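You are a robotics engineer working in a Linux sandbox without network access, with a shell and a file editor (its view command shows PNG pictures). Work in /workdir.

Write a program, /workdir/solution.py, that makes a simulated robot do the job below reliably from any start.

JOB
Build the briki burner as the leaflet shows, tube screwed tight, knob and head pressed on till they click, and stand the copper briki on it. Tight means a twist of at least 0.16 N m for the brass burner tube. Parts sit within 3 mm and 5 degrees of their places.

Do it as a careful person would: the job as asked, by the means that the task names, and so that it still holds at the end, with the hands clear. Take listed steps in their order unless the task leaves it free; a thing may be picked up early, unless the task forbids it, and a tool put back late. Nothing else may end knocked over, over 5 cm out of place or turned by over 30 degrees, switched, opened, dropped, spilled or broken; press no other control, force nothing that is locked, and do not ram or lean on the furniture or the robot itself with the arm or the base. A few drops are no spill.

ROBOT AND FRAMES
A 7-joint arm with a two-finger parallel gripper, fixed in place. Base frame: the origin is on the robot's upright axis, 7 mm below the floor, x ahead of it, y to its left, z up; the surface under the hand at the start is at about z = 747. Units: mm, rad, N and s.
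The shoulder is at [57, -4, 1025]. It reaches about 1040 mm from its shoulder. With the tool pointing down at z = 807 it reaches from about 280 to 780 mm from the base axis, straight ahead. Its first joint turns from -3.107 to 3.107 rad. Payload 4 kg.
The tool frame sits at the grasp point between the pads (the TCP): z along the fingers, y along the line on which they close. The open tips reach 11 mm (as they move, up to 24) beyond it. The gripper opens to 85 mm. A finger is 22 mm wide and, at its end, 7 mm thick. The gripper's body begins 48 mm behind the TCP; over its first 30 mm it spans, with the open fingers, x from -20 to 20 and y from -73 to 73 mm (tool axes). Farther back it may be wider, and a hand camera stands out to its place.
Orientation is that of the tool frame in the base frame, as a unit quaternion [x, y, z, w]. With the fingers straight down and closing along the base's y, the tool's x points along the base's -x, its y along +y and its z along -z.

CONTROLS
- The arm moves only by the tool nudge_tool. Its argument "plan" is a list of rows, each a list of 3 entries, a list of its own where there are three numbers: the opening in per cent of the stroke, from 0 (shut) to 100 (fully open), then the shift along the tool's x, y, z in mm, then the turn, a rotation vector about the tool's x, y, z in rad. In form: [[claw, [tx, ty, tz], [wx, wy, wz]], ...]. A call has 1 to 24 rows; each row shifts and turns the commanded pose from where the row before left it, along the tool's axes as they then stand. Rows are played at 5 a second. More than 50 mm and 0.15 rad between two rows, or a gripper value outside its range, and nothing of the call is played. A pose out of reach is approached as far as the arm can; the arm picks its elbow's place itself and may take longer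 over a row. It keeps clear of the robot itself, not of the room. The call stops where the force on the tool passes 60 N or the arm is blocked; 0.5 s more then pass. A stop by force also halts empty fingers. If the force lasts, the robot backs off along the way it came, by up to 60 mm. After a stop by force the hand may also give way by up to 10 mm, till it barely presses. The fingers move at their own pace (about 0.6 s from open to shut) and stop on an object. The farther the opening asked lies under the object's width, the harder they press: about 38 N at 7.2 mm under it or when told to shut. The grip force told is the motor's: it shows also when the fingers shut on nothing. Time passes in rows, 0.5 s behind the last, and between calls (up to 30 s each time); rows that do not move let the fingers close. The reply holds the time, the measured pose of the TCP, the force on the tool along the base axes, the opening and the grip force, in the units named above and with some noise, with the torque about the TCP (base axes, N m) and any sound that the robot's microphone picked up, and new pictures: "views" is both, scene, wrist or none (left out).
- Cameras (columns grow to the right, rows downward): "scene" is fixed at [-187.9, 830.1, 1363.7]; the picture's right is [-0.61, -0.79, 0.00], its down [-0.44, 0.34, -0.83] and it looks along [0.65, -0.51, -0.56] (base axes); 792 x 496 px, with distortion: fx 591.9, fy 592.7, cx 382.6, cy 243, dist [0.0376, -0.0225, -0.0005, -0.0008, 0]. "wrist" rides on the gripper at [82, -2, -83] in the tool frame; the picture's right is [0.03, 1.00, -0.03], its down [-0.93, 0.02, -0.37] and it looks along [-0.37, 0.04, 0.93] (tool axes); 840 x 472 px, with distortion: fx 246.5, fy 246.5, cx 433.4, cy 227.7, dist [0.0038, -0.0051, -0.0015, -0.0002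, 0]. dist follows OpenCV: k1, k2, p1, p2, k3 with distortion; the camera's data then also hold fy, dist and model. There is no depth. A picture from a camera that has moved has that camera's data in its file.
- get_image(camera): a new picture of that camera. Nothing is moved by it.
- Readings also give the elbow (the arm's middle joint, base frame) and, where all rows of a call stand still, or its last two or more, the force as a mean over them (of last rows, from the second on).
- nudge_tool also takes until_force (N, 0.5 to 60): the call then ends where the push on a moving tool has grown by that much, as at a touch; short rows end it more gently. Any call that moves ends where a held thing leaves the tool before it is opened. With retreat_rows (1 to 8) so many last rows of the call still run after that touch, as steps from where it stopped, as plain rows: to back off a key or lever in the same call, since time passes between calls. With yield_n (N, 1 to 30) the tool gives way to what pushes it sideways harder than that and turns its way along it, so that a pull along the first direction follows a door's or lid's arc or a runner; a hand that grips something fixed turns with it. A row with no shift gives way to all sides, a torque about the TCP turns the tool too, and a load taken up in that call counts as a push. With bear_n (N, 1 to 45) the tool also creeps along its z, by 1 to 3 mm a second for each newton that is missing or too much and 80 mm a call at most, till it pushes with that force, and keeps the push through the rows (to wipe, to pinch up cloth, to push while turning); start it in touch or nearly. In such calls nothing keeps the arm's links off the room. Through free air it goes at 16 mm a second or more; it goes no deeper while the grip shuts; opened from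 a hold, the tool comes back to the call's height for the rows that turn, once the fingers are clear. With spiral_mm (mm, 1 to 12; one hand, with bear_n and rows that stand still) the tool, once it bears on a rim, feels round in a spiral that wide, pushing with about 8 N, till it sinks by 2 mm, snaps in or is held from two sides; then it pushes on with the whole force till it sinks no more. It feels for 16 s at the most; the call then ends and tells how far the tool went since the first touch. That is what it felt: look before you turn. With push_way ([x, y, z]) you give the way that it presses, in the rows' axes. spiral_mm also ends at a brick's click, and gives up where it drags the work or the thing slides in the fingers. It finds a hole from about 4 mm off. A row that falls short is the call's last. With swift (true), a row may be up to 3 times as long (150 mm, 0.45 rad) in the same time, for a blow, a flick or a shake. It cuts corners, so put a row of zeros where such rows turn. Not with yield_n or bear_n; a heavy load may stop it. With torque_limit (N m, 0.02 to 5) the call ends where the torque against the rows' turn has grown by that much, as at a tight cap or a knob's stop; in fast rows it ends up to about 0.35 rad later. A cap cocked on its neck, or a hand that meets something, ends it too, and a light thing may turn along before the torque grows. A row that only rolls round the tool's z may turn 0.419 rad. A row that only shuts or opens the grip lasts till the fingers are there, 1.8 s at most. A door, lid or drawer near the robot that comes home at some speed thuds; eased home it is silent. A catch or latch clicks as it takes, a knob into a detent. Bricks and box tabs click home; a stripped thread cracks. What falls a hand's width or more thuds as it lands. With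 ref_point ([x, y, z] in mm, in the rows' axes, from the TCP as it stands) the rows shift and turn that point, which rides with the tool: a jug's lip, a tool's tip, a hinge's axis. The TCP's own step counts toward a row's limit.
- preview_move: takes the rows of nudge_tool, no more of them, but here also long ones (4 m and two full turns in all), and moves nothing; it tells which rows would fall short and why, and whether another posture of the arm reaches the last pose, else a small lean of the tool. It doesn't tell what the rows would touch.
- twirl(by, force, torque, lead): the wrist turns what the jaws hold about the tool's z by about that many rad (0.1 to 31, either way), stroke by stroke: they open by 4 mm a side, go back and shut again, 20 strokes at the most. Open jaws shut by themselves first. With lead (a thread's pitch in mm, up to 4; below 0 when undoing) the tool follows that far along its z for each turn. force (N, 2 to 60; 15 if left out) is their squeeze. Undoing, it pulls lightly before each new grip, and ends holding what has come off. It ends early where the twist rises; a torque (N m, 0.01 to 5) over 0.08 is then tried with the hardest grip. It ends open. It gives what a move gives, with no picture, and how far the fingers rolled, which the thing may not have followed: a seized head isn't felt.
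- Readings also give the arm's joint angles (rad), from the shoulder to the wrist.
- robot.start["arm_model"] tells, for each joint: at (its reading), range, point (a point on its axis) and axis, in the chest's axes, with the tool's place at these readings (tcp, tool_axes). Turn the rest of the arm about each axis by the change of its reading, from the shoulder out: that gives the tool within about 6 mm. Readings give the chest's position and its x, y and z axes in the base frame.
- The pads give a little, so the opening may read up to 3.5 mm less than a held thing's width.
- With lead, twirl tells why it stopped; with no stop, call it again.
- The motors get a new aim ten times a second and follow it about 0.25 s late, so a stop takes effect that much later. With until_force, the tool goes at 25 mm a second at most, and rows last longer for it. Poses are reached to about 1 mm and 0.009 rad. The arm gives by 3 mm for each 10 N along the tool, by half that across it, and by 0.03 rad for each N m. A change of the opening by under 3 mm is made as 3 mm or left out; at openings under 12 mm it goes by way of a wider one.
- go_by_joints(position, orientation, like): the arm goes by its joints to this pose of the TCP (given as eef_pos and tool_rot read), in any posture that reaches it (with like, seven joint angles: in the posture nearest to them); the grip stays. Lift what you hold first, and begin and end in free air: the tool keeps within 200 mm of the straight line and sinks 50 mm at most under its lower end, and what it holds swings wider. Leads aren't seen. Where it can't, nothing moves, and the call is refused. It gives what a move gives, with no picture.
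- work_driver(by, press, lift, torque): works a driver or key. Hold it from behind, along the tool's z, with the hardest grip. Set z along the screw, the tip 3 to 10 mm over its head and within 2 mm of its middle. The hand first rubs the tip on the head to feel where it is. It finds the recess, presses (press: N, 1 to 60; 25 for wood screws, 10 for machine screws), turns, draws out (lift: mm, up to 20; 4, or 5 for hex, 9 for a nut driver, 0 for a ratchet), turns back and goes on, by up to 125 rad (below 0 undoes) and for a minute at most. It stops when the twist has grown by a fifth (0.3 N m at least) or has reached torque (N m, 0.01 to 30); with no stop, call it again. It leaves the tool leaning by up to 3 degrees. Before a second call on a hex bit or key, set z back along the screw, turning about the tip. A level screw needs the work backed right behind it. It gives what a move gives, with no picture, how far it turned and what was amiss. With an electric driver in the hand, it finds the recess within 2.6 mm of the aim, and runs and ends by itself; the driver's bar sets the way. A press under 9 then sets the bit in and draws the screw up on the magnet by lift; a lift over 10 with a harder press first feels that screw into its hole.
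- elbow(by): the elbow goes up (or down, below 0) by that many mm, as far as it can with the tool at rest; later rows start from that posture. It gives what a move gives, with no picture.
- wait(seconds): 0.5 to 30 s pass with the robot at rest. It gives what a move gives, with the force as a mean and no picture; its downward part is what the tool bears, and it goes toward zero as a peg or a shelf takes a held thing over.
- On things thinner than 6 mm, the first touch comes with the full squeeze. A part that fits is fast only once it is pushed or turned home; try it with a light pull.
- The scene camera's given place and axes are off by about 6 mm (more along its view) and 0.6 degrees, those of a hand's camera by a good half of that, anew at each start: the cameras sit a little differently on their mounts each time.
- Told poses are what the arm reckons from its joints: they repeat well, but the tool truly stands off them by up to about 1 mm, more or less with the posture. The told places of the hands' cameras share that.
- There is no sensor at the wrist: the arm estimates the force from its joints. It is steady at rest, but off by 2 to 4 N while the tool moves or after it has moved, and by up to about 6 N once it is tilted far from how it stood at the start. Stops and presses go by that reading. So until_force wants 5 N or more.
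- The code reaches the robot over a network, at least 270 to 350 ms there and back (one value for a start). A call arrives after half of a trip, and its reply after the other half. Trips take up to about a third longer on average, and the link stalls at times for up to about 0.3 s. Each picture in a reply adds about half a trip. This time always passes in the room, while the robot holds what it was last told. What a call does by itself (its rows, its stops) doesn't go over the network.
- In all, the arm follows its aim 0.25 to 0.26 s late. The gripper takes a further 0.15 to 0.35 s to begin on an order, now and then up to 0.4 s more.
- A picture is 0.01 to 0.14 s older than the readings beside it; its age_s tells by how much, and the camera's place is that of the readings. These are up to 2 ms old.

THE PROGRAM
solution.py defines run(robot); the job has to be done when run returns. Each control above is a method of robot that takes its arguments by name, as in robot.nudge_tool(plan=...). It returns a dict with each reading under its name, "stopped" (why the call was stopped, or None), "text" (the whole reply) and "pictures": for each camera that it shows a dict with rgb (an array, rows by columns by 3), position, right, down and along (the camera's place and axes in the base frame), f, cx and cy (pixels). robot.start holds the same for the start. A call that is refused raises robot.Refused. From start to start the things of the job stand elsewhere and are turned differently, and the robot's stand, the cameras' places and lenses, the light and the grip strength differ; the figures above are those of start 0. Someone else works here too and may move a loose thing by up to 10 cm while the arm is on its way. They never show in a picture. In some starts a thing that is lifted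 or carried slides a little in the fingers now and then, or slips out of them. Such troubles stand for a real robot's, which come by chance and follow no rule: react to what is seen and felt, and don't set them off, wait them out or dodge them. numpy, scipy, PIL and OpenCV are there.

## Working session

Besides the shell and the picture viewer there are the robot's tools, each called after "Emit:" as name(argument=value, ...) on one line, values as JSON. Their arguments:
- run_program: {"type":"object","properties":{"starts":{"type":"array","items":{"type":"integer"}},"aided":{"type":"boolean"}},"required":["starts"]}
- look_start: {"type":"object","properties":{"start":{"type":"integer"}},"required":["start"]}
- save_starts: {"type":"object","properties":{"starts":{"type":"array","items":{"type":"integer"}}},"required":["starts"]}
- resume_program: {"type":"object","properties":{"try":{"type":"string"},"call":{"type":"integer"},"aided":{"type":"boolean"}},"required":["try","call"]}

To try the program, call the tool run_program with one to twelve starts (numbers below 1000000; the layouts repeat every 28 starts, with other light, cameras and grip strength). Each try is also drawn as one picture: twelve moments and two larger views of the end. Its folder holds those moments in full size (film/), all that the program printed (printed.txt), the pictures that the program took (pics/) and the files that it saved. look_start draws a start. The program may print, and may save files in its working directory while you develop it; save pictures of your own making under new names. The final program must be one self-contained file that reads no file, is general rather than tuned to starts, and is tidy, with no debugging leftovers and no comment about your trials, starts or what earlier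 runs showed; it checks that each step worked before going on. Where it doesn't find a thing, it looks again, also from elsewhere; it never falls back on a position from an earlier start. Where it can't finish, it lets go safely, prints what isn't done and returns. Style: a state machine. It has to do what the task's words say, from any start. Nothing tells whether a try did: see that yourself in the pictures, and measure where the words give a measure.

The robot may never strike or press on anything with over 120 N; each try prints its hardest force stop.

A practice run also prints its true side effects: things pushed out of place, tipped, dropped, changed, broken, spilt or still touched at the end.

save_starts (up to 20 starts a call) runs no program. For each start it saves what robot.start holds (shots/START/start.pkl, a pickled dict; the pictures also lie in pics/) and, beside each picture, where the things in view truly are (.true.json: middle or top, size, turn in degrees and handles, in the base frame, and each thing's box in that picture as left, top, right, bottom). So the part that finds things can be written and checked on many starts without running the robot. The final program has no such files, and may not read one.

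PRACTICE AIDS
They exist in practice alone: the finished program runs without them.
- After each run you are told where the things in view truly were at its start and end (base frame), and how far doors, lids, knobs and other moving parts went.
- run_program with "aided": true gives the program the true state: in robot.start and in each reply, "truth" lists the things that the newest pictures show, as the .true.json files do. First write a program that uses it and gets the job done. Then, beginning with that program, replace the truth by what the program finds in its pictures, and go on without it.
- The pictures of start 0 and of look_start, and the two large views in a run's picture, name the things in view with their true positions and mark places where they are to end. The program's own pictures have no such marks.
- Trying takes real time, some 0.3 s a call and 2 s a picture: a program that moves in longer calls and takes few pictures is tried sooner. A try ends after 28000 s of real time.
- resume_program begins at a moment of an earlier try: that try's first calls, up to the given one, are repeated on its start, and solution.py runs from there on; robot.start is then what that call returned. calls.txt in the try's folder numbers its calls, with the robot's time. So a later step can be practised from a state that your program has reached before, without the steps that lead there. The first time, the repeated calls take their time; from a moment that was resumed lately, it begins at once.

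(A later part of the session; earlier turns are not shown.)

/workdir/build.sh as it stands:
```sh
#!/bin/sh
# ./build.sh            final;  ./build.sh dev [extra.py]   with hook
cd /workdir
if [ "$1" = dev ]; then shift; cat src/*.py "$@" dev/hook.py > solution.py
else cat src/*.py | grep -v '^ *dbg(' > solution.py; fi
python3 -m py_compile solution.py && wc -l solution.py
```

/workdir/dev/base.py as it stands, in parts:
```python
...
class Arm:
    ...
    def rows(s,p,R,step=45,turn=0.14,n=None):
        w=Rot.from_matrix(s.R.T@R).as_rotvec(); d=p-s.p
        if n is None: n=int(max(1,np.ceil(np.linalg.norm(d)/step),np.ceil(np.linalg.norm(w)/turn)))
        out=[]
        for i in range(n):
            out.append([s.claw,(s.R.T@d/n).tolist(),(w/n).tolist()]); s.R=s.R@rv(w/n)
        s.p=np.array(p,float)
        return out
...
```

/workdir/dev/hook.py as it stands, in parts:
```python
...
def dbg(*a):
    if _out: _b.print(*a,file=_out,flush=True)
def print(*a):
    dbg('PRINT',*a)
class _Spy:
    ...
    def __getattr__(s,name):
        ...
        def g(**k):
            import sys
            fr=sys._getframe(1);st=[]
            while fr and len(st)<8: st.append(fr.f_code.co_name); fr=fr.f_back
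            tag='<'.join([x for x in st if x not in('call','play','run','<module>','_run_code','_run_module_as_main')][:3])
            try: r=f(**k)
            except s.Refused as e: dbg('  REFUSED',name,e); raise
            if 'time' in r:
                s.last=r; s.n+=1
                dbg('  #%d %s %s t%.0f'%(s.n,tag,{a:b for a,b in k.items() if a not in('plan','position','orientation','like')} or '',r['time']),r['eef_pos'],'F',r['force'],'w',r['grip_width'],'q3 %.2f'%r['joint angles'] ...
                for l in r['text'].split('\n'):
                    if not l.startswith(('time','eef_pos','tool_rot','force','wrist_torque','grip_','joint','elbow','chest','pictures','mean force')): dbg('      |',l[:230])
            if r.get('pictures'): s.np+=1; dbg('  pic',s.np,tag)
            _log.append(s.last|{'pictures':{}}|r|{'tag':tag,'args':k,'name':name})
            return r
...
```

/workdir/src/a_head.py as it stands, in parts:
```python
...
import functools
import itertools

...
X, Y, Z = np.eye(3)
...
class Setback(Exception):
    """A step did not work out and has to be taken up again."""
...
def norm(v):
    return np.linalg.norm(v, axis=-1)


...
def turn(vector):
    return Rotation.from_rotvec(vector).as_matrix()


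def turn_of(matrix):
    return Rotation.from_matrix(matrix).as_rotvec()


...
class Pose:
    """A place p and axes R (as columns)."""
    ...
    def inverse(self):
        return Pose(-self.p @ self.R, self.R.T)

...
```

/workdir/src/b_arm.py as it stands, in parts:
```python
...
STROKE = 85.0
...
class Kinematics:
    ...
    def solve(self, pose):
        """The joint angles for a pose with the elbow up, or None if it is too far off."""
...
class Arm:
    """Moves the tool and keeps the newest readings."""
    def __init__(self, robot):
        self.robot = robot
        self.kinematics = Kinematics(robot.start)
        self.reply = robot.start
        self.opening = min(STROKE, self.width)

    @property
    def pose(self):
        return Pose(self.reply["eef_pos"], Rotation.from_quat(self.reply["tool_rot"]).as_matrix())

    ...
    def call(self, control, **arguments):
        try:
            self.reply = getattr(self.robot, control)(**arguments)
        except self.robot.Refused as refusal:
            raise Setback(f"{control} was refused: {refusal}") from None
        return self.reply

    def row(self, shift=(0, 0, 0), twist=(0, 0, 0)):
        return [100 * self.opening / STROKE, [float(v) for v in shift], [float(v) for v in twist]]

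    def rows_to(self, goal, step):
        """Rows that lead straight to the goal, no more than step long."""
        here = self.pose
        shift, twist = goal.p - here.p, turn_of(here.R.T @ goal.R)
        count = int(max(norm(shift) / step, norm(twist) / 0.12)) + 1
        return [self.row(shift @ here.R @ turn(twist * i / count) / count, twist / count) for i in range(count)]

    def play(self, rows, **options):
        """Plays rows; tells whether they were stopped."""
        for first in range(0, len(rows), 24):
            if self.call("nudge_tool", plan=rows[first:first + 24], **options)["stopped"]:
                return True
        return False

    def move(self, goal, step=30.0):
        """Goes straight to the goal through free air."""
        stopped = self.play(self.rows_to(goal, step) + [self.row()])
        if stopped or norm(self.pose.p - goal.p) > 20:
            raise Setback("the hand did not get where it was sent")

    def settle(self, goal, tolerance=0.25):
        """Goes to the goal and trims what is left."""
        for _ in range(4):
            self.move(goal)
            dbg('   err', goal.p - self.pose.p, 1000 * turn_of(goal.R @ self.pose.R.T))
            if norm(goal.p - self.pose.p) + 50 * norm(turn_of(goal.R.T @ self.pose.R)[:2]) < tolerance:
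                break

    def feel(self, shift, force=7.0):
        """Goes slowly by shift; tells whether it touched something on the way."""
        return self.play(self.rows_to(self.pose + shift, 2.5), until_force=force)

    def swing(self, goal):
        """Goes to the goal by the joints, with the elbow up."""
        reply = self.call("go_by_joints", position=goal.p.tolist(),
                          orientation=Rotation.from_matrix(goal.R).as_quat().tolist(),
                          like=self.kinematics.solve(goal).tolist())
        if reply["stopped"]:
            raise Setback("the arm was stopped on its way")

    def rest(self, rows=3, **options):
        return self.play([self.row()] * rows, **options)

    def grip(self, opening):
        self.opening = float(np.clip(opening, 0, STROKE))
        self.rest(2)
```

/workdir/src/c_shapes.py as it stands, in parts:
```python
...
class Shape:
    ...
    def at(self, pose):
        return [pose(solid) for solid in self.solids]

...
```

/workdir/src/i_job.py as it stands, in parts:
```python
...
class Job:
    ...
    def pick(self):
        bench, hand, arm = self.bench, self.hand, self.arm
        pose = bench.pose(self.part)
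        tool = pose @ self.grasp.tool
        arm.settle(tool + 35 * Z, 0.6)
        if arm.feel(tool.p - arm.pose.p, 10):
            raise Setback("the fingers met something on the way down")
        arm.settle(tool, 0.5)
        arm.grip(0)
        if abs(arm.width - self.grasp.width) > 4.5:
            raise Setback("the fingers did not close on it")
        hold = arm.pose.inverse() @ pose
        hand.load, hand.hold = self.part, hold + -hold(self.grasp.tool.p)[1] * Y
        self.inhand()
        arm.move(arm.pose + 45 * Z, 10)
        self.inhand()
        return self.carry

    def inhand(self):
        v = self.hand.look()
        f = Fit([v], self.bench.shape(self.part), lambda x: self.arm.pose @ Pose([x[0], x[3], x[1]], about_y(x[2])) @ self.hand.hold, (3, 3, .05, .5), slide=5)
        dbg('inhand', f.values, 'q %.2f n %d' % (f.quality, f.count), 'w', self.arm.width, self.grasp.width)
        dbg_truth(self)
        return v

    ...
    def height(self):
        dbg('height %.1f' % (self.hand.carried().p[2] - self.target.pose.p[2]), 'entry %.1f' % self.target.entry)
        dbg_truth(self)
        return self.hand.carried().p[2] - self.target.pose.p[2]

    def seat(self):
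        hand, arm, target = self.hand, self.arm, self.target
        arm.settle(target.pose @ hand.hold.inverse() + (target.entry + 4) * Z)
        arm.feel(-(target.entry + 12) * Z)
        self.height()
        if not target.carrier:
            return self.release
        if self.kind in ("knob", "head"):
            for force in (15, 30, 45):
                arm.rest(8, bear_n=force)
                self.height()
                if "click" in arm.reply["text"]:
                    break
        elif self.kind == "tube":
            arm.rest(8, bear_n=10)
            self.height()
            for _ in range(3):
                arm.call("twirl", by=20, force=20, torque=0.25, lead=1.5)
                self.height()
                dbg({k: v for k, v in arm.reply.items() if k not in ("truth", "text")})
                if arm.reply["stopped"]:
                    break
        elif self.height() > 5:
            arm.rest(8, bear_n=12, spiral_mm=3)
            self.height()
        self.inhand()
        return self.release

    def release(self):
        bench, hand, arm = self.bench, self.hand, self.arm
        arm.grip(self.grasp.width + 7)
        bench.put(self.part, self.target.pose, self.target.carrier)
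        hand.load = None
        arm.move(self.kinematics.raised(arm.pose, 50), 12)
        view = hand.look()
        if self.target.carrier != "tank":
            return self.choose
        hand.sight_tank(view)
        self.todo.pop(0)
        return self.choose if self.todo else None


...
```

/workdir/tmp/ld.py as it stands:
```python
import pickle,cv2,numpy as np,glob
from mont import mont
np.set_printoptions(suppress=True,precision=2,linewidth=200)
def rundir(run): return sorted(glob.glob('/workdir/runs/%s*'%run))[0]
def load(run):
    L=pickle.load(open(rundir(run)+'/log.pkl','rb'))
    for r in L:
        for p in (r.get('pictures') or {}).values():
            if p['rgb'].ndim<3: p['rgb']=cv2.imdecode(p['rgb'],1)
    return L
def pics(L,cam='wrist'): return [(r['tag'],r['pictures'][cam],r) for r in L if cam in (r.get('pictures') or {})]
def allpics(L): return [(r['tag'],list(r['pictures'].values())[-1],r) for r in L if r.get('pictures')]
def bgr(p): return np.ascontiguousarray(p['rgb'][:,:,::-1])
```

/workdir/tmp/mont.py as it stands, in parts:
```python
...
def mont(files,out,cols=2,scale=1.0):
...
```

```bash
cd /workdir && grep -v '^  pic' runs/010_start30/out.txt | sed -n '7,400p' | cut -c1-230
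```

```text
  #6 swing<survey<survey  t20 [250.0, 426.8, 1080.3] F [-4.0, 0.2, -0.6] w 85.2 q3 -0.01
spot tank (array([577.63, 354.01, 736.02]), np.float64(0.35661379995678927))
  #7 swing<travel<look_at  t24 [534.4, 324.3, 979.3] F [-1.3, 1.0, 0.2] w 85.2 q3 -0.01
  #8 move<travel<look_at  t26 [475.0, 369.0, 928.2] F [1.1, -0.6, -1.7] w 85.2 q3 -0.02
  #9 swing<travel<look_at  t34 [588.3, 347.6, 950.2] F [-3.5, -0.1, 0.2] w 85.2 q3 -0.05
  #10 swing<travel<look_at  t41 [609.7, 281.0, 940.5] F [0.0, -0.5, -0.8] w 85.2 q3 0.02
  #11 swing<travel<look_at  t48 [573.4, 377.7, 911.1] F [-0.6, -0.6, -2.3] w 85.2 q3 0.04
calib 5 [1. 1. 1. 1. 1.] [-1.56  0.61  4.37] [ 5.22 -1.61  3.8 ] [578.69 355.15 739.39] 0.9126611939415329
spot block [([594.8, 188.0, 738.9], 0.64), ([594.8, 188.0, 738.9], 0.64)]
spot briki [([762.4, 142.3, 738.4], 0.67), ([762.4, 142.2, 738.2], 0.3)]
spot knob [([671.0, 412.1, 739.8], 0.83), ([348.6, 196.2, 740.0], 0.14)]
spot tube [([500.3, 298.1, 754.0], 0.58), ([534.5, 74.7, 742.8], 0.31)]
spot shield [([405.7, 479.1, 741.2], 0.95), ([360.5, 665.5, 729.0], 0.1)]
   dip [536.39  74.82 739.44] [0.07 0.14 0.05]
   dip [189.96 541.26 741.47] [1.73 1.62 1.44]
   dip [489.32 290.8  733.89] [ 0.03 -0.11  0.28]
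   dip [742.81 137.49 740.37] [0.32 0.05 0.05]
   dip [567.86 148.18 742.9 ] [-0.02  0.01  0.6 ]
   dip [546.41 183.17 739.97] [-0.02  0.42 -0.01]
   dip [599.25 -96.09 737.99] [0.02 0.04]
   dip [621.28 226.8  743.12] [0.28 0.09 0.03]
spot head [([536.4, 74.8, 739.4], 0.89), ([567.9, 148.2, 742.9], 0.17)]
supports [(np.float64(0.8714285714285714), np.float64(0.9476377742076424), array([ 0.32, -0.6 , -0.  , -0.  ])), (np.float64(0.9545454545454546), np.float64(0.9769267564389243), array([ 0.15, -0.3 , -0.1 , -0.  ])), (np.float64(0.
STATE choose ['knob']
grasp 0.9084372206709529 (np.float64(0.13089969389957493), array([ 0.6 ,  1.22,  0.  ,  0.66,  0.01,  1.13, -0.08]))
STATE approach ['knob']
  #12 rest<grip<approach  t62 [573.4, 377.7, 911.1] F [-0.7, -0.7, -2.1] w 43.2 q3 0.04
  #13 swing<travel<approach  t69 [668.7, 411.2, 877.7] F [-1.4, -1.8, -0.5] w 43.2 q3 -0.01
approach [670.55 412.83 739.86] [-0.46  0.76  0.03  0.  ] q 0.63 in 0.78 shown 1.00
  #14 move<approach  t71 [669.0, 411.1, 812.9] F [-0.1, -0.7, -0.6] w 43.2 q3 -0.01
approach [670.79 411.74 739.91] [ 0.24 -1.09  0.05  0.  ] q 0.54 in 0.72 shown 1.00
STATE pick ['knob']
  #15 move<settle<pick  t73 [669.3, 410.2, 802.4] F [-0.3, 0.8, -3.2] w 43.2 q3 -0.01
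   err [-0.42  0.44  0.2 ] [ 4.77 -1.03 -7.44]
  #16 move<settle<pick  t74 [668.5, 411.0, 802.4] F [-1.4, 0.9, -0.9] w 43.2 q3 -0.02
   err [ 0.38 -0.36  0.2 ] [-5.61  4.32  2.35]
  #17 move<settle<pick  t75 [668.4, 411.2, 802.2] F [-1.1, -1.0, -0.5] w 43.2 q3 -0.01
   err [ 0.48 -0.56  0.4 ] [ 4.17 -1.33  2.72]
  #18 move<settle<pick  t76 [669.4, 410.2, 802.5] F [-1.0, 1.5, -2.5] w 43.2 q3 -0.02
   err [-0.52  0.44  0.1 ] [-3.07 -3.13 -6.02]
  #19 feel<pick {'until_force': 10} t80 [669.8, 410.4, 767.5] F [-0.6, -0.1, 0.3] w 43.2 q3 -0.02
  #20 move<settle<pick  t81 [669.0, 411.0, 767.9] F [0.5, 0.0, -0.3] w 43.2 q3 -0.01
   err [-0.12 -0.36 -0.3 ] [-5.61  4.32  2.35]
  #21 move<settle<pick  t82 [668.6, 410.4, 767.5] F [0.0, -1.1, 0.6] w 43.2 q3 -0.01
   err [0.28 0.24 0.1 ] [ 4.17 -1.33  2.72]
  #22 move<settle<pick  t84 [668.5, 410.4, 767.5] F [-0.1, -1.0, 0.6] w 43.2 q3 -0.01
   err [0.38 0.24 0.1 ] [ 4.17 -1.33  2.72]
  #23 move<settle<pick  t85 [669.7, 411.6, 768.1] F [-1.4, 0.2, -3.0] w 43.2 q3 -0.01
   err [-0.82 -0.96 -0.5 ] [-3.34  5.06 -3.83]
  #24 rest<grip<pick  t86 [669.6, 411.5, 767.9] F [-1.6, 0.3, -2.9] w 24.5 q3 -0.01
inhand [ 2.11 -2.8   0.   -0.17] q 0.61 n 28 w 24.5 24.64185223642139
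   TRUE-believed(tool) [ 0.44  0.26 -0.91] tilt 0 vs 0 yaw 73.0
  #25 move<pick  t89 [669.1, 411.1, 812.7] F [-2.5, 0.3, -3.1] w 24.5 q3 -0.02
inhand [ 2.8  -4.4   0.01 -0.57] q 1.00 n 28 w 24.5 24.64185223642139
   TRUE-believed(tool) [ 0.46  1.03 -0.1 ] tilt 0 vs 0 yaw 73.0
STATE carry ['knob']
  #26 move<travel<carry  t91 [669.3, 411.2, 832.5] F [-0.5, 0.8, -0.8] w 24.5 q3 -0.02
  #27 swing<travel<carry  t94 [549.7, 318.0, 915.1] F [-1.4, -1.3, -1.3] w 24.5 q3 0.00
inhand [ 1.46 -2.22  0.   -0.07] q 0.97 n 29 w 24.5 24.64185223642139
   TRUE-believed(tool) [ 0.24  0.45 -0.74] tilt 0 vs 0 yaw 66.0
tank [-0.18 -0.13 -0.   -0.  ] q 1.00 n 112 shown 1.00
  #28 move<carry  t96 [549.6, 318.3, 850.2] F [-0.7, -1.0, 0.3] w 24.5 q3 0.01
inhand [ 0.62 -1.45  0.02  0.14] q 0.97 n 29 w 24.5 24.64185223642139
   TRUE-believed(tool) [ 0.92  1.15 -0.52] tilt 0 vs 0 yaw 66.0
tank [-0.06 -0.04 -0.02  0.  ] q 1.00 n 164 shown 1.00
STATE seat ['knob']
  #29 move<settle<seat  t97 [549.9, 317.6, 829.2] F [-2.2, -1.6, 0.4] w 24.5 q3 0.00
   err [-0.42  0.25 -0.15] [-4.52 -1.    2.86]
  #30 move<settle<seat  t99 [549.7, 317.5, 829.1] F [-2.0, -1.5, 0.4] w 24.5 q3 0.00
   err [-0.22  0.35 -0.05] [-4.12 -2.95  2.83]
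  #31 move<settle<seat  t100 [549.4, 318.5, 828.8] F [-2.2, -1.9, 0.5] w 24.5 q3 0.00
   err [ 0.08 -0.65  0.25] [ 3.95  0.86 -6.78]
  #32 move<settle<seat  t101 [549.5, 317.5, 829.1] F [-1.6, -1.5, 0.8] w 24.5 q3 0.01
   err [-0.02  0.35 -0.05] [3.44 0.62 1.44]
  #33 feel<seat {'until_force': 7.0} t104 [549.6, 318.1, 814.2] F [0.0, -2.8, 0.4] w 24.5 q3 0.01
      | heard: snap
      | stopped in row 9: the force on the tool changed by as much as was asked; the commanded pose now lies on the row's line, as far along as the tool got
height 0.9 entry 11.8
   TRUE-believed(tool) [ 0.2   0.6  -0.64] tilt 0 vs 0 yaw 66.0
  #34 rest<seat {'bear_n': 15} t106 [549.6, 318.1, 814.1] F [-6.0, -6.6, 13.4] w 24.5 q3 0.01
height 0.8 entry 11.8
   TRUE-believed(tool) [ 1.14  0.92 -0.61] tilt 0 vs 0 yaw 66.0
  #35 rest<seat {'bear_n': 30} t108 [549.5, 318.1, 813.9] F [-12.5, -10.6, 28.1] w 24.0 q3 0.01
height 0.6 entry 11.8
   TRUE-believed(tool) [ 1.22  0.95 -0.79] tilt 0 vs 0 yaw 67.0
  #36 rest<seat {'bear_n': 45} t111 [552.4, 319.1, 808.9] F [-15.4, -5.3, 39.9] w 24.0 q3 0.00
      | heard: pop
height -4.4 entry 11.8
   TRUE-believed(tool) [-0.7  -0.06 -6.11] tilt 0 vs 0 yaw 68.0
inhand [ 0.38 -7.1   0.01 -0.45] q 0.43 n 28 w 24.0 24.64185223642139
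   TRUE-believed(tool) [-0.7  -0.06 -6.11] tilt 0 vs 0 yaw 68.0
STATE release ['knob']
  #37 rest<grip<release  t114 [552.0, 318.8, 808.8] F [-3.4, -1.1, 0.1] w 31.2 q3 0.00
  #38 move<release  t116 [553.4, 319.4, 832.5] F [-0.4, -1.5, -1.5] w 31.5 q3 0.00
PRINT knob: the hand did not get where it was sent
```

```bash
cd /workdir/tmp; python3 -c "
from dv import *
L=load('010');r=L[-1];print(r['text']);print(r['stopped'],r['args'],r.keys())
print({k:v for k,v in [x for x in L if 'snap' in x['text']][0].items() if k not in ('truth','args','text')})
P=pics(L);mont([cv2.convertScaleAbs(bgr(p)[130:472,250:620],alpha=1.5) for t,p,r in P[-8:]],'a.jpg',4,1)"
```

```text
time: 115.5
eef_pos: [553.4, 319.4, 832.5]
tool_rot: [0.978, 0.197, 0.067, -0.013]
force: [-0.4, -1.5, -1.5]
wrist_torque: [0.19, -0.14, 0.02]
grip_width: 31.5
grip_force: 0.1
joint angles: [0.586, 0.773, 0.002, 1.436, 0.033, 0.799, -0.209]
elbow: [307.9, 158.0, 1326.0]
joints allow a turn about the tool's z of: [3.491, -4.014]
chest position: [-0.1, 0.0, 1024.9]
chest axes: [[1.0, 0.0, 0.0], [0.0, 1.0, 0.0], [0.0, 0.0, 1.0]]
None {'plan': [[37.22570851343693, [1.361806728529698, 0.009700475323290887, -9.906835434936312], [0.0, 0.0, 0.0]], [37.22570851343693, [1.361806728529698, 0.009700475323290887, -9.906835434936312], [0.0, 0.0, 0.0]], [37.22570851343693, [1.361806728529698, 0.009700475323290887, -9.906835434936312], [0.0, 0.0, 0.0]], [37.22570851343693, [1.361806728529698, 0.009700475323290887, -9.906835434936312], [0.0, 0.0, 0.0]], [37.22570851343693, [1.361806728529698, 0.009700475323290887, -9.906835434936312], [0.0, 0.0, 0.0]], [37.22570851343693, [0.0, 0.0, 0.0], [0.0, 0.0, 0.0]]]} dict_keys(['stopped', 'text', 'time', 'eef_pos', 'tool_rot', 'force', 'wrist_torque', 'grip_width', 'grip_force', 'joint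 angles', 'elbow', "joints allow a turn about the tool's z of", 'chest position', 'chest axes', 'truth', 'pictures', 'tag', 'args', 'name'])
{'stopped': "stopped in row 9: the force on the tool changed by as much as was asked; the commanded pose now lies on the row's line, as far along as the tool got", 'time': 103.6, 'eef_pos': [549.6, 318.1, 814.2], 'tool_rot': [0.978, 0.197, 0.067, -0.013], 'force': [0.0, -2.8, 0.4], 'wrist_torque': [0.47, -0.04, 0.09], 'grip_width': 24.5, 'grip_force': 29.8, 'joint angles': [0.592, 0.792, 0.005, 1.466, 0.033, 0.75, -0.213], 'elbow': [312.1, 162.8, 1320.0], "joints allow a turn about the tool's z of": [3.665, -4.014], 'chest position': [0.0, 0.0, 1024.7], 'chest axes': [[1.0, 0.0, 0.0], [0.0, 1.0, 0.0], [0.0, 0.0, 1.0]], 'heard': 'snap', 'stopped in row 9': "the force on the tool changed by as much as was asked; the commanded pose now lies on the row's line, as far along as the tool got", 'pictures': {}, 'tag': 'feel<seat', 'name': 'nudge_tool'}
```

View /workdir/tmp/a.jpg

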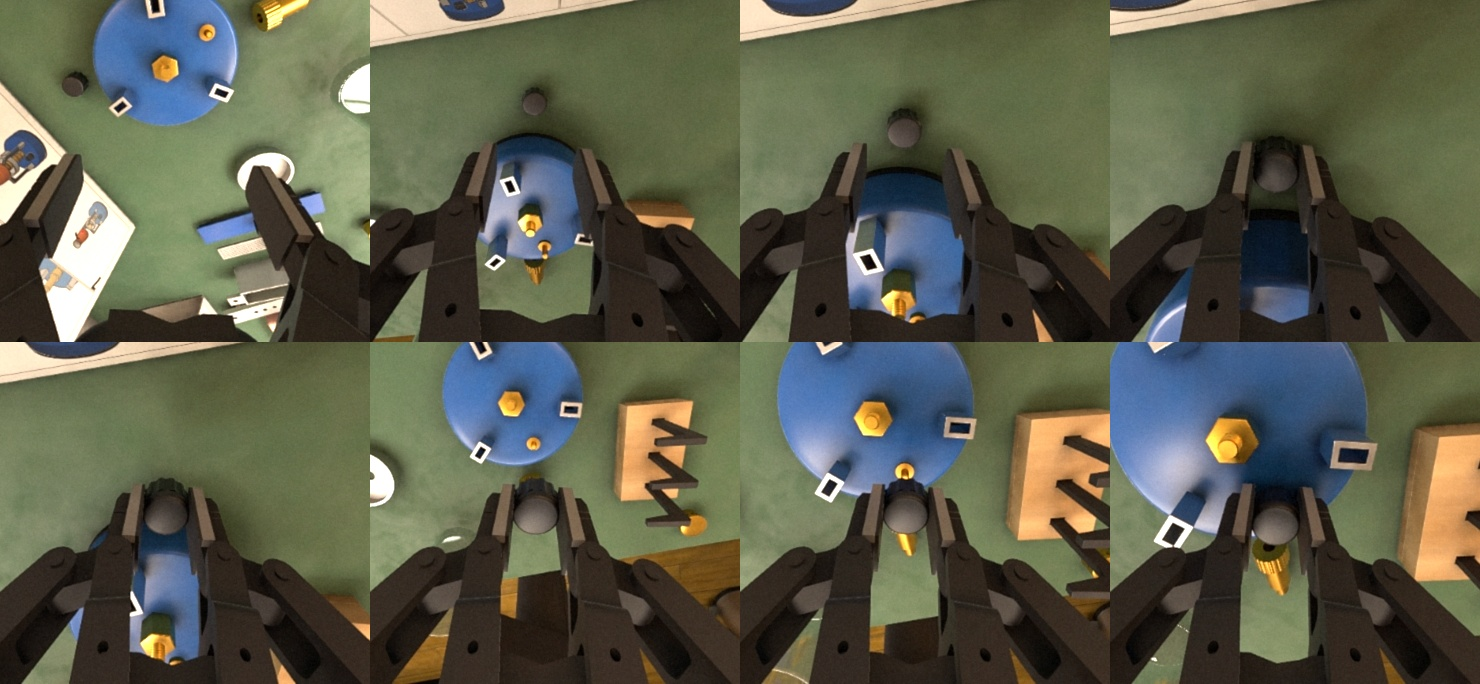

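```bash
cd /workdir; tail -14 runs/010_start30/calls.txt | cut -c1-200; ls runs/010_start30; cat runs/010_start30/printed.txt | tail -5; cat > dev/e5.py <<'EOF'
def run(robot):
    a=Arm(robot);a.opening=0
    def up(d,n=1): a.play([a.row(d*Z@a.pose.R/n)]*n+[a.row()]*2)
    down=list(-Z@a.pose.R)
    a.rest(3)
    a.rest(8,bear_n=20,push_way=down)
    a.rest(3);a.rest(3)
    up(2);up(2);up(2)
    a.rest(8,bear_n=20,push_way=down)
    a.grip(32);a.rest(3);up(2);up(2);up(5);up(10);up(10)
EOF
sed -i "s/'elbow','chest'/'elbow','chest'/" dev/hook.py; ./build.sh dev dev/e5.py
```

```text
43 93.9 s get_image
44 95.7 s nudge_tool
45 96.0 s get_image
46 97.4 s nudge_tool
47 98.6 s nudge_tool
48 99.8 s nudge_tool
49 101.0 s nudge_tool
50 103.6 s nudge_tool
51 106.0 s nudge_tool
52 108.4 s nudge_tool
53 110.8 s nudge_tool
54 111.1 s get_image
55 113.5 s nudge_tool
56 115.5 s nudge_tool
calls.txt
film
film.png
log.pkl
out.txt
pics
printed.txt
solution.py
1498 solution.py
```

Emit:
resume_program(try="010_start30", call=50, aided=true)

```text
start 30: the program ran to its end; ended at 127 s after 15 calls; force stops 0; side effects: the hand isn't clear of burner knob; picture: runs/011_start30/film.png
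truly, at the start (base frame, mm): blue burner tank middle [579.0, 355.0, 775.0], turned -37.0 degrees; steel wind shield middle [407.0, 479.0, 748.0], turned 59.0 degrees; black pot support middle [554.0, 181.0, 791.0], turned -59.0 degrees; black pot support middle [587.0, 201.0, 791.0], turned -59.0 degrees; black pot support middle [620.0, 220.0, 791.0], turned -59.0 degrees; copper briki middle [730.0, 119.0, 790.0], turned -145.0 degrees; black valve knob middle [671.0, 412.0, 750.0], turned 73.0 degrees; brass burner tube middle [479.0, 280.0, 752.0], turned -141.0 degrees; brass burner head middle [537.0, 74.0, 750.0], turned -81.0 degrees; tumbler middle [350.0, 334.0, 786.0], turned 144.0 degrees; brass thumb nut middle [191.0, 541.0, 750.0], turned -85.0 degrees; blue trough lid middle [371.0, 574.0, 755.0], turned 40.0 degrees
truly, at the end (base frame, mm): blue burner tank middle [579.0, 355.0, 775.0], turned -37.0 degrees; steel wind shield middle [407.0, 479.0, 748.0], turned 59.0 degrees; black pot support middle [554.0, 181.0, 791.0], turned -59.0 degrees; black pot support middle [587.0, 201.0, 791.0], turned -59.0 degrees; black pot support middle [620.0, 220.0, 791.0], turned -59.0 degrees; copper briki middle [730.0, 119.0, 790.0], turned -145.0 degrees; black valve knob middle [551.0, 318.0, 796.0], turned 66.0 degrees; brass burner tube middle [479.0, 280.0, 752.0], turned -141.0 degrees; brass burner head middle [537.0, 74.0, 750.0], turned -81.0 degrees; small parts block middle [595.0, 187.0, 753.0], turned -59.0 degrees; tumbler middle [350.0, 334.0, 786.0], turned 144.0 degrees; briki burner leaflet middle [777.0, 557.0, 877.0], turned -47.0 degrees; blue trough lid middle [371.0, 574.0, 755.0], turned 40.0 degrees; batter sieve middle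 [324.0, 629.0, 752.0], turned 40.0 degrees; tumbler middle [957.0, 206.0, 786.0], turned 81.0 degrees; brass thumb nut middle [191.0, 541.0, 750.0], turned -85.0 degrees
```

```bash
cd /workdir; cat $(ls -d runs/* | tail -1)/out.txt | cut -c1-200 | sed 's/np.float64//g'
```

```text
  #1 rest  t105 [549.5, 318.1, 814.1] F [0.0, -3.0, -0.1] w 24.5 q3 0.01
  #2 rest {'bear_n': 20, 'push_way': [(-0.1361806728529698), (-0.0009700475323290887), (0.9906835434936312)]} t107 [549.4, 318.1, 814.0] F [-7.1, -7.9, 20.6] w 24.5 q3 0.
  #3 rest  t109 [549.4, 318.1, 814.0] F [-7.1, -7.8, 20.6] w 24.5 q3 0.01
  #4 rest  t110 [549.3, 318.1, 814.0] F [-7.3, -7.7, 20.5] w 24.5 q3 0.01
  #5 up  t112 [549.4, 318.0, 814.0] F [-4.5, -6.2, 16.0] w 24.5 q3 0.01
  #6 up  t113 [549.4, 318.0, 814.0] F [-4.1, -5.8, 14.4] w 24.5 q3 0.00
  #7 up  t114 [549.5, 318.0, 813.9] F [-2.9, -5.1, 11.2] w 24.5 q3 0.00
  #8 rest {'bear_n': 20, 'push_way': [(-0.1361806728529698), (-0.0009700475323290887), (0.9906835434936312)]} t117 [549.5, 318.0, 813.8] F [-5.4, -6.8, 19.0] w 24.5 q3 0.
  #9 rest<grip  t119 [549.5, 318.0, 813.8] F [0.2, -2.6, 0.0] w 32.5 q3 0.00
  #10 rest  t120 [549.5, 318.0, 813.8] F [0.3, -2.6, 0.0] w 32.5 q3 0.00
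  #11 up  t122 [550.1, 318.9, 807.9] F [-2.8, 0.2, 9.8] w 32.5 q3 0.00
  #12 up  t123 [550.1, 318.9, 807.9] F [-2.0, 0.3, 6.9] w 32.5 q3 0.00
  #13 up  t124 [549.6, 318.3, 810.1] F [-1.3, -0.3, -0.1] w 32.5 q3 0.00
  #14 up  t126 [549.4, 318.0, 820.2] F [-2.2, -0.9, -2.1] w 32.5 q3 0.00
  #15 up  t127 [549.4, 318.1, 830.4] F [-0.8, 1.0, -1.1] w 32.5 q3 0.00
```

```bash
cd /workdir/tmp; python3 -c "
from dv import *
L=load('010');aim=None
for r in L[1:]:
    if r['name']=='get_image': continue
    m=Pose(r['eef_pos'],Rotation.from_quat(r['tool_rot']).as_matrix());k=r['args']
    if r['name']=='go_by_joints': aim=Pose(k['position'],Rotation.from_quat(k['orientation']).as_matrix())
    else:
        for _,t,w in k['plan']: aim=aim@Pose(t,turn(w))
    print(r['tag'][:14],m.p-aim.p,(1000*turn_of(m.R@aim.R.T)).round(1),end='\n')
" | sed -n '4,34p'
```

```text
swing<survey<s [-0.57  0.72  0.17] [-5.9 -1.6  0.3]
swing<survey<s [-0.54  0.   -0.13] [-2.9 -0.8 -2. ]
swing<survey<s [-0.27 -0.56  0.28] [-1.2 -0.4  3.8]
swing<travel<l [-0.15 -0.25 -0.72] [3.2 0.3 4.4]
move<travel<lo [-0.6  -0.51  0.54] [-3.6 -1.6 -0.1]
swing<travel<l [ 0.36 -0.21  0.47] [ 3.3 -3.   3.3]
swing<travel<l [ 0.24 -0.15  0.33] [1.9 0.5 1.5]
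swing<travel<l [-0.18  0.18 -0.41] [1.3 1.5 2.2]
rest<grip<appr [-0.18  0.18 -0.41] [1.3 1.5 2.2]
swing<travel<a [-0.4   0.23  0.18] [ 4.6 -0.5 -2.3]
move<approach [-0.02 -0.1   0.53] [ 0.4  0.9 -5. ]
move<settle<pi [ 0.39 -0.54  0.33] [-4.4  1.9  2.4]
move<settle<pi [ 0.01 -0.18  0.13] [ 1.2 -2.4  0.1]
move<settle<pi [-0.47  0.39 -0.27] [-2.9 -1.1 -2.6]
move<settle<pi [ 0.04 -0.05 -0.37] [0.1 2.  3.4]
feel<pick [ 0.89 -0.29 -0.47] [0.1 2.  3.4]
move<settle<pi [ 1.01  0.07 -0.17] [ 5.7 -2.3  1.1]
move<settle<pi [ 0.72 -0.16 -0.27] [ 1.6 -1.  -1.7]
move<settle<pi [ 0.34 -0.4  -0.37] [-2.6  0.3 -4.4]
move<settle<pi [1.16 0.56 0.13] [ 0.8 -4.7 -0.5]
rest<grip<pick [ 1.06  0.46 -0.07] [ 0.8 -4.7 -0.5]
move<pick [ 0.35  0.03 -0.27] [ 0.8 -4.7 -0.5]
move<travel<ca [ 0.46  0.11 -0.47] [ 0.8 -4.7 -0.5]
swing<travel<c [-0.02 -0.03  0.05] [-4.2  3.3 -1.4]
move<carry [-0.16  0.09  0.19] [-4.6 -3.   0.1]
move<settle<se [ 0.32 -0.26  0.34] [-0.1 -2.  -2.8]
move<settle<se [ 0.54 -0.61  0.38] [ 4.   1.  -5.6]
move<settle<se [0.46 0.04 0.13] [0.  0.1 1.2]
move<settle<se [ 0.48 -0.31  0.18] [-3.4 -0.5 -0.3]
feel<seat [0.59 0.21 9.05] [-1.3 -0.  -2.1]
rest<seat [0.59 0.21 8.95] [-5.3 -0.9 -0.4]
```

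```bash
cd /workdir; cat > dev/e5.py <<'EOF'
def run(robot):
    a=Arm(robot);a.opening=0;p0=a.pose;o=[]
    for t,w in [(.2*X@p0.R,0*X)]*11+[(.25*Y@p0.R,0*X)]*8+[(0*X,.002*X)]*10+[(0*X,.002*Y)]*10:
        a.play([a.row(t,w)]);o.append('%s %s'%((a.pose.p-p0.p).round(1),(1000*turn_of(p0.R.T@a.pose.R)).round()))
    dbg('RES',' | '.join(o))
EOF
./build.sh dev dev/e5.py
```

```text
1493 solution.py
```

Emit:
resume_program(try="010_start30", call=44)

```text
start 30: the program ran to its end; ended at 135 s after 39 calls; force stops 0; side effects: burner knob is still touched; picture: runs/012_start30/film.png
truly, at the start (base frame, mm): blue burner tank middle [579.0, 355.0, 775.0], turned -37.0 degrees; steel wind shield middle [407.0, 479.0, 748.0], turned 59.0 degrees; black pot support middle [554.0, 181.0, 791.0], turned -59.0 degrees; black pot support middle [587.0, 201.0, 791.0], turned -59.0 degrees; black pot support middle [620.0, 220.0, 791.0], turned -59.0 degrees; copper briki middle [730.0, 119.0, 790.0], turned -145.0 degrees; black valve knob middle [671.0, 412.0, 750.0], turned 73.0 degrees; brass burner tube middle [479.0, 280.0, 752.0], turned -141.0 degrees; brass burner head middle [537.0, 74.0, 750.0], turned -81.0 degrees; tumbler middle [350.0, 334.0, 786.0], turned 144.0 degrees; brass thumb nut middle [191.0, 541.0, 750.0], turned -85.0 degrees; blue trough lid middle [371.0, 574.0, 755.0], turned 40.0 degrees
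truly, at the end (base frame, mm): blue burner tank middle [579.0, 355.0, 775.0], turned -37.0 degrees; steel wind shield middle [407.0, 479.0, 748.0], turned 59.0 degrees; black pot support middle [554.0, 181.0, 791.0], turned -59.0 degrees; black pot support middle [587.0, 201.0, 791.0], turned -59.0 degrees; black pot support middle [620.0, 220.0, 791.0], turned -59.0 degrees; copper briki middle [730.0, 119.0, 790.0], turned -145.0 degrees; black valve knob middle [555.0, 321.0, 832.0], turned 66.0 degrees; brass burner tube middle [479.0, 280.0, 752.0], turned -141.0 degrees; brass burner head middle [537.0, 74.0, 750.0], turned -81.0 degrees; small parts block middle [595.0, 187.0, 753.0], turned -59.0 degrees; tumbler middle [350.0, 334.0, 786.0], turned 144.0 degrees; briki burner leaflet middle [777.0, 557.0, 877.0], turned -47.0 degrees; blue trough lid middle [371.0, 574.0, 755.0], turned 40.0 degrees; batter sieve middle [324.0, 629.0, 752.0], turned 40.0 degrees; tumbler middle [957.0, 206.0, 786.0], turned 81.0 degrees; brass thumb nut middle [191.0, 541.0, 750.0], turned -85.0 degrees
```

```bash
cd /workdir; grep RES $(ls -d runs/* | tail -1)/out.txt | tr '|' '\n' | tr -s ' '
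```

```text
RES [ 0. 0. -0.1] [ 0. -2. 2.] 
 [0. 0. 0.] [ 0. -2. 2.] 
 [ 0. 0. -0.1] [ 0. -2. 2.] 
 [ 1.2 0.3 -0.2] [ 0. -2. 2.] 
 [1.2 0.3 0. ] [ 0. -2. 2.] 
 [ 1.5 -0.8 0. ] [ 0. -2. 2.] 
 [ 1.5 -0.6 0.1] [ 0. -2. 2.] 
 [ 1.9 -0.4 -0.4] [ 0. -2. 2.] 
 [ 1.8 -0.3 0.1] [ 0. -2. 2.] 
 [ 1.8 -0.3 0. ] [ 0. -2. 2.] 
 [ 2.9 0.1 -0.1] [ 0. -2. 2.] 
 [2.8 0.1 0. ] [ 0. -2. 2.] 
 [ 2.8 0.1 -0.1] [ 0. -2. 2.] 
 [ 2.8 0.1 -0.1] [ 0. -2. 2.] 
 [2.3 1.1 0.3] [0. 0. 0.] 
 [2.3 0.9 0. ] [ 0. -2. 2.] 
 [2.4 1. 0.1] [ 0. -2. 2.] 
 [2.4 1. 0.1] [ 0. -2. 2.] 
 [2.4 1. 0.1] [ 0. -2. 2.] 
 [2.4 0.7 0.1] [8. 2. 3.] 
 [2.4 0.9 0.1] [8. 2. 3.] 
 [2.4 0.8 0.1] [8. 2. 3.] 
 [2.4 0.9 0.1] [8. 2. 3.] 
 [1.9 1.8 0.2] [18. 2. 3.] 
 [2. 1.7 0.4] [18. 2. 3.] 
 [2. 1.7 0.3] [18. 2. 3.] 
 [2. 1.7 0.3] [18. 2. 3.] 
 [2. 1.7 0.3] [18. 2. 3.] 
 [2. 1.7 0.3] [26. 1. 4.] 
 [2. 1.6 0.4] [26. 1. 6.] 
 [2. 1.6 0.3] [26. 1. 6.] 
 [3.2 2. 0.3] [26. 10. 5.] 
 [3.1 1.8 0.3] [26. 10. 5.] 
 [3. 1.8 0.2] [26. 10. 5.] 
 [3. 1.8 0.2] [26. 10. 5.] 
 [3. 1.8 0.2] [26. 10. 5.] 
 [2.8 1.8 0.2] [24. 19. 5.] 
 [2.9 1.8 0.2] [24. 19. 5.] 
 [2.9 1.8 0.2] [24. 19. 5.]
```

```bash
cd /workdir
python3 - <<'EOF'
s=open('src/b_arm.py').read()
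a=s.index('    def rows_to(')
s=s[:a]+'''    def play(self, rows, **options):
        """Plays rows; tells whether they were stopped."""
        for first in range(0, len(rows), 24):
            if self.call("nudge_tool", plan=rows[first:first + 24], **options)["stopped"]:
                return True
        return False

    def has_reached(self, goal):
        """Whether the tool is as near the goal as the arm's steps allow; if so, the goal is what it aims at."""
        reached = norm(self.pose.p - goal.p) < 1.6 and norm(turn_of(goal.R.T @ self.pose.R)) < 0.015
        if reached:
            self.aim = goal
        return reached

    def go(self, goal, step, **options):
        """Goes straight for the goal in rows no more than step long; tells whether it was stopped."""
        here = self.aim
        shift, twist = goal.p - here.p, turn_of(here.R.T @ goal.R)
        count = int(max(norm(shift) / step, norm(twist) / 0.12)) + 1
        return self.play([self.row(shift @ here.R @ turn(twist * i / count) / count, twist / count)
                          for i in range(count)], **options)

    def move(self, goal, step=25.0):
        """Goes straight to the goal through free air."""
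        for _ in range(3):
            if self.go(goal, step):
                raise Setback("the hand was stopped on its way")
            if self.has_reached(goal):
                return
        if norm(self.pose.p - goal.p) > 10:
            raise Setback("the hand did not get where it was sent")

    def feel(self, goal, force=7.0):
        """Goes slowly to the goal; tells whether it touched something on the way."""
        stopped = self.go(goal, 3.0, until_force=force)
        self.has_reached(goal)
        return stopped

    def bear(self, force, **options):
        """Presses straight down with so many newtons."""
        self.play([self.row()] * 8, bear_n=force, push_way=(-Z @ self.pose.R).tolist(), **options)

    def swing(self, goal):
        """Goes to the goal by the joints, with the elbow up."""
        reply = self.call("go_by_joints", position=goal.p.tolist(),
                          orientation=Rotation.from_matrix(goal.R).as_quat().tolist(),
                          like=self.kinematics.solve(goal).tolist())
        if reply["stopped"]:
            raise Setback("the arm was stopped on its way")
        self.has_reached(goal)

    def grip(self, opening):
        aim = self.aim
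        self.opening = float(np.clip(opening, 0, STROKE))
        self.play([self.row()] * 2)
        self.has_reached(aim)


'''
s=s.replace('''        self.opening = min(STROKE, self.width)
''','''        self.opening = min(STROKE, self.width)
        self.aim = self.pose
        self.heard = []
''').replace('''from None
        return self.reply''','''from None
        self.aim = self.pose
        self.heard += re.findall(r"\\w+", str(self.reply.get("heard", "")))
        return self.reply''')
open('src/b_arm.py','w').write(s)
s=open('src/i_job.py').read()
s=s.replace('''        arm.settle(tool + 35 * Z, 0.6)
        if arm.feel(tool.p - arm.pose.p, 10):
            raise Setback("the fingers met something on the way down")
        arm.settle(tool, 0.5)
''','''        arm.move(tool + 35 * Z)
        if arm.feel(tool, 10):
            raise Setback("the fingers met something on the way down")
''').replace('arm.move(arm.pose + 45 * Z, 10)','arm.move(tool + 45 * Z, 10)')
a=s.index('    def seat(self)');b=s.index('    def release(')
s=s[:a]+'''    def seat(self):
        hand, arm, target = self.hand, self.arm, self.target
        tool = target.pose @ hand.hold.inverse()
        arm.move(tool + (target.entry + 4) * Z)
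        arm.heard = []
        arm.feel(tool + -8 * Z)
        self.height()
        if not target.carrier:
            return self.release
        if self.kind in ("knob", "head"):
            for force in (15, 25, 35, 45):
                if "snap" in arm.heard:
                    break
                arm.bear(force)
                self.height()
        elif self.kind == "tube":
            arm.bear(10)
            self.height()
            self.inhand()
            for _ in range(3):
                arm.call("twirl", by=20, force=20, torque=0.25, lead=1.5)
                self.height()
                dbg({k: v for k, v in arm.reply.items() if k not in ("truth", "text")})
                if arm.reply["stopped"]:
                    break
            return self.release
        elif self.height() > 5:
            arm.bear(12, spiral_mm=3)
            self.height()
        arm.bear(1.5)
        self.inhand()
        return self.release

'''+s[b:]
open('src/i_job.py','w').write(s)
EOF
sed -i 's/^import itertools/import itertools\nimport re/' src/a_head.py
sed -i "s/'plan','position'/'plan','push_way','position'/; s/; dbg('  pic',s.np,tag)//" dev/hook.py
cat > tmp/o.sh <<'EOF'
#!/bin/sh
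# o.sh RUN [from-pattern] [to-pattern]
f=$(ls -d /workdir/runs/$1* | head -1)/out.txt
sed -n "/${2:-.}/,/${3:-ZZZZ}/p" $f | sed 's/np.float64//g; s/array//g' | tr -s ' ' | cut -c1-${W:-170}
EOF
chmod +x tmp/o.sh; ./build.sh dev
```

```text
1507 solution.py
```

Emit:
run_program(starts=[30], aided=true)

```text
start 30: the program ran to its end; ended at 122 s after 60 calls; force stops 0; side effects: burner tube is still touched; picture: runs/013_start30/film.png
truly, at the start (base frame, mm): blue burner tank middle [579.0, 355.0, 775.0], turned -37.0 degrees; steel wind shield middle [407.0, 479.0, 748.0], turned 59.0 degrees; black pot support middle [554.0, 181.0, 791.0], turned -59.0 degrees; black pot support middle [587.0, 201.0, 791.0], turned -59.0 degrees; black pot support middle [620.0, 220.0, 791.0], turned -59.0 degrees; copper briki middle [730.0, 119.0, 790.0], turned -145.0 degrees; black valve knob middle [671.0, 412.0, 750.0], turned 73.0 degrees; brass burner tube middle [479.0, 280.0, 752.0], turned -141.0 degrees; brass burner head middle [537.0, 74.0, 750.0], turned -81.0 degrees; tumbler middle [350.0, 334.0, 786.0], turned 144.0 degrees; brass thumb nut middle [191.0, 541.0, 750.0], turned -85.0 degrees; blue trough lid middle [371.0, 574.0, 755.0], turned 40.0 degrees
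truly, at the end (base frame, mm): blue burner tank middle [579.0, 355.0, 775.0], turned -37.0 degrees; steel wind shield middle [407.0, 479.0, 748.0], turned 59.0 degrees; black pot support middle [554.0, 181.0, 791.0], turned -59.0 degrees; black pot support middle [587.0, 201.0, 791.0], turned -59.0 degrees; black pot support middle [620.0, 220.0, 791.0], turned -59.0 degrees; copper briki middle [730.0, 119.0, 790.0], turned -145.0 degrees; black valve knob middle [552.0, 318.0, 796.0], turned 81.0 degrees; brass burner tube middle [479.0, 280.0, 828.0], turned -161.0 degrees; brass burner head middle [537.0, 74.0, 750.0], turned -81.0 degrees; tumbler middle [350.0, 334.0, 786.0], turned 144.0 degrees; small parts block middle [595.0, 187.0, 753.0], turned -59.0 degrees; blue trough lid middle [371.0, 574.0, 755.0], turned 40.0 degrees; brass thumb nut middle [191.0, 541.0, 750.0], turned -85.0 degrees; batter sieve middle [324.0, 629.0, 752.0], turned 40.0 degrees; briki burner leaflet middle [777.0, 557.0, 877.0], turned -47.0 degrees
```

```bash
cd /workdir; tmp/o.sh 013 "STATE seat .'knob" | grep -v 'travel<\|<approach'
```

```text
STATE seat ['knob']
 #24 go<move<seat t90 [549.0, 316.5, 829.8] F [-0.2, 1.2, -0.5] w 24.5 q3 -0.02
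 #25 go<feel<seat {'until_force': 7.0} t93 [549.0, 317.0, 813.7] F [-1.6, 0.7, -0.7] w 24.0 q3 -0.02
 | heard: snap
 | stopped in row 8: the force on the tool changed by as much as was asked; the commanded pose now lies on the row's line, as far along as the tool got
height 0.4 entry 11.8
 TRUE-believed(tool) [ 0.65 1.04 -0.98] tilt 0 vs 0 yaw 81.0
 #26 bear<seat {'bear_n': 1.5} t95 [549.0, 317.0, 813.7] F [-2.1, 0.2, 1.4] w 24.0 q3 -0.02
inhand [ 1.85 -3.18 0.01 -0.76] q 0.71 n 28 w 24.0 24.614271390253542
 TRUE-believed(tool) [ 0.65 1.04 -0.98] tilt 0 vs 0 yaw 81.0
STATE release ['knob']
 #27 grip<release t97 [548.8, 316.8, 812.2] F [-0.7, 0.1, -0.6] w 31.5 q3 -0.02
 #28 go<move<release t99 [548.9, 317.0, 861.1] F [-1.6, -1.4, -0.6] w 31.5 q3 -0.02
tank [ 0.21 0.07 -0.08 0. ] q 1.00 n 157 shown 1.00
STATE choose ['tube']
grasp inf None
grasp 2.380706840119071 ((1.0471975511965976), ([ 0.48, 0.77, 0. , 2.35, -2.86, 0.66, -0.12]))
STATE approach ['tube']
approach [501.16 298.45 753.78] [0.31 0.4 0.13 0.02] q 0.58 in 0.99 shown 1.00
approach [501.46 298.81 754.24] [ 0.3 0.36 0.46 -0. ] q 0.78 in 0.94 shown 1.00
STATE pick ['tube']
 #32 go<move<pick t113 [467.1, 268.3, 805.5] F [-1.0, 1.5, -0.7] w 37.5 q3 0.17
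 #33 go<feel<pick {'until_force': 10} t116 [467.1, 269.7, 770.1] F [-2.1, 0.3, -2.4] w 37.5 q3 0.20
 #34 grip<pick t118 [466.9, 269.7, 770.2] F [-2.0, 0.3, -2.1] w 20.0 q3 0.20
inhand [-0.13 -1.05 -0. -0.27] q 0.68 n 28 w 20.0 19.32676123975463
 TRUE-believed(tool) [ 0.68 -0.97 -2.75] tilt 98 vs 98 yaw -143.0
 #35 go<move<pick t120 [467.2, 268.9, 815.3] F [-3.7, -0.1, -3.5] w 20.0 q3 0.17
inhand [-1.45 1.1 0.06 0.34] q 0.93 n 30 w 20.0 19.32676123975463
 TRUE-believed(tool) [ 0.56 -0.17 -2.45] tilt 98 vs 98 yaw -143.0
STATE carry ['tube']
 #36 go<move<travel t122 [467.7, 269.4, 847.1] F [-0.9, 0.6, -3.0] w 20.0 q3 0.11
 REFUSED go_by_joints it found no way there; nothing moved
PRINT tube: go_by_joints was refused: it found no way there; nothing moved
```

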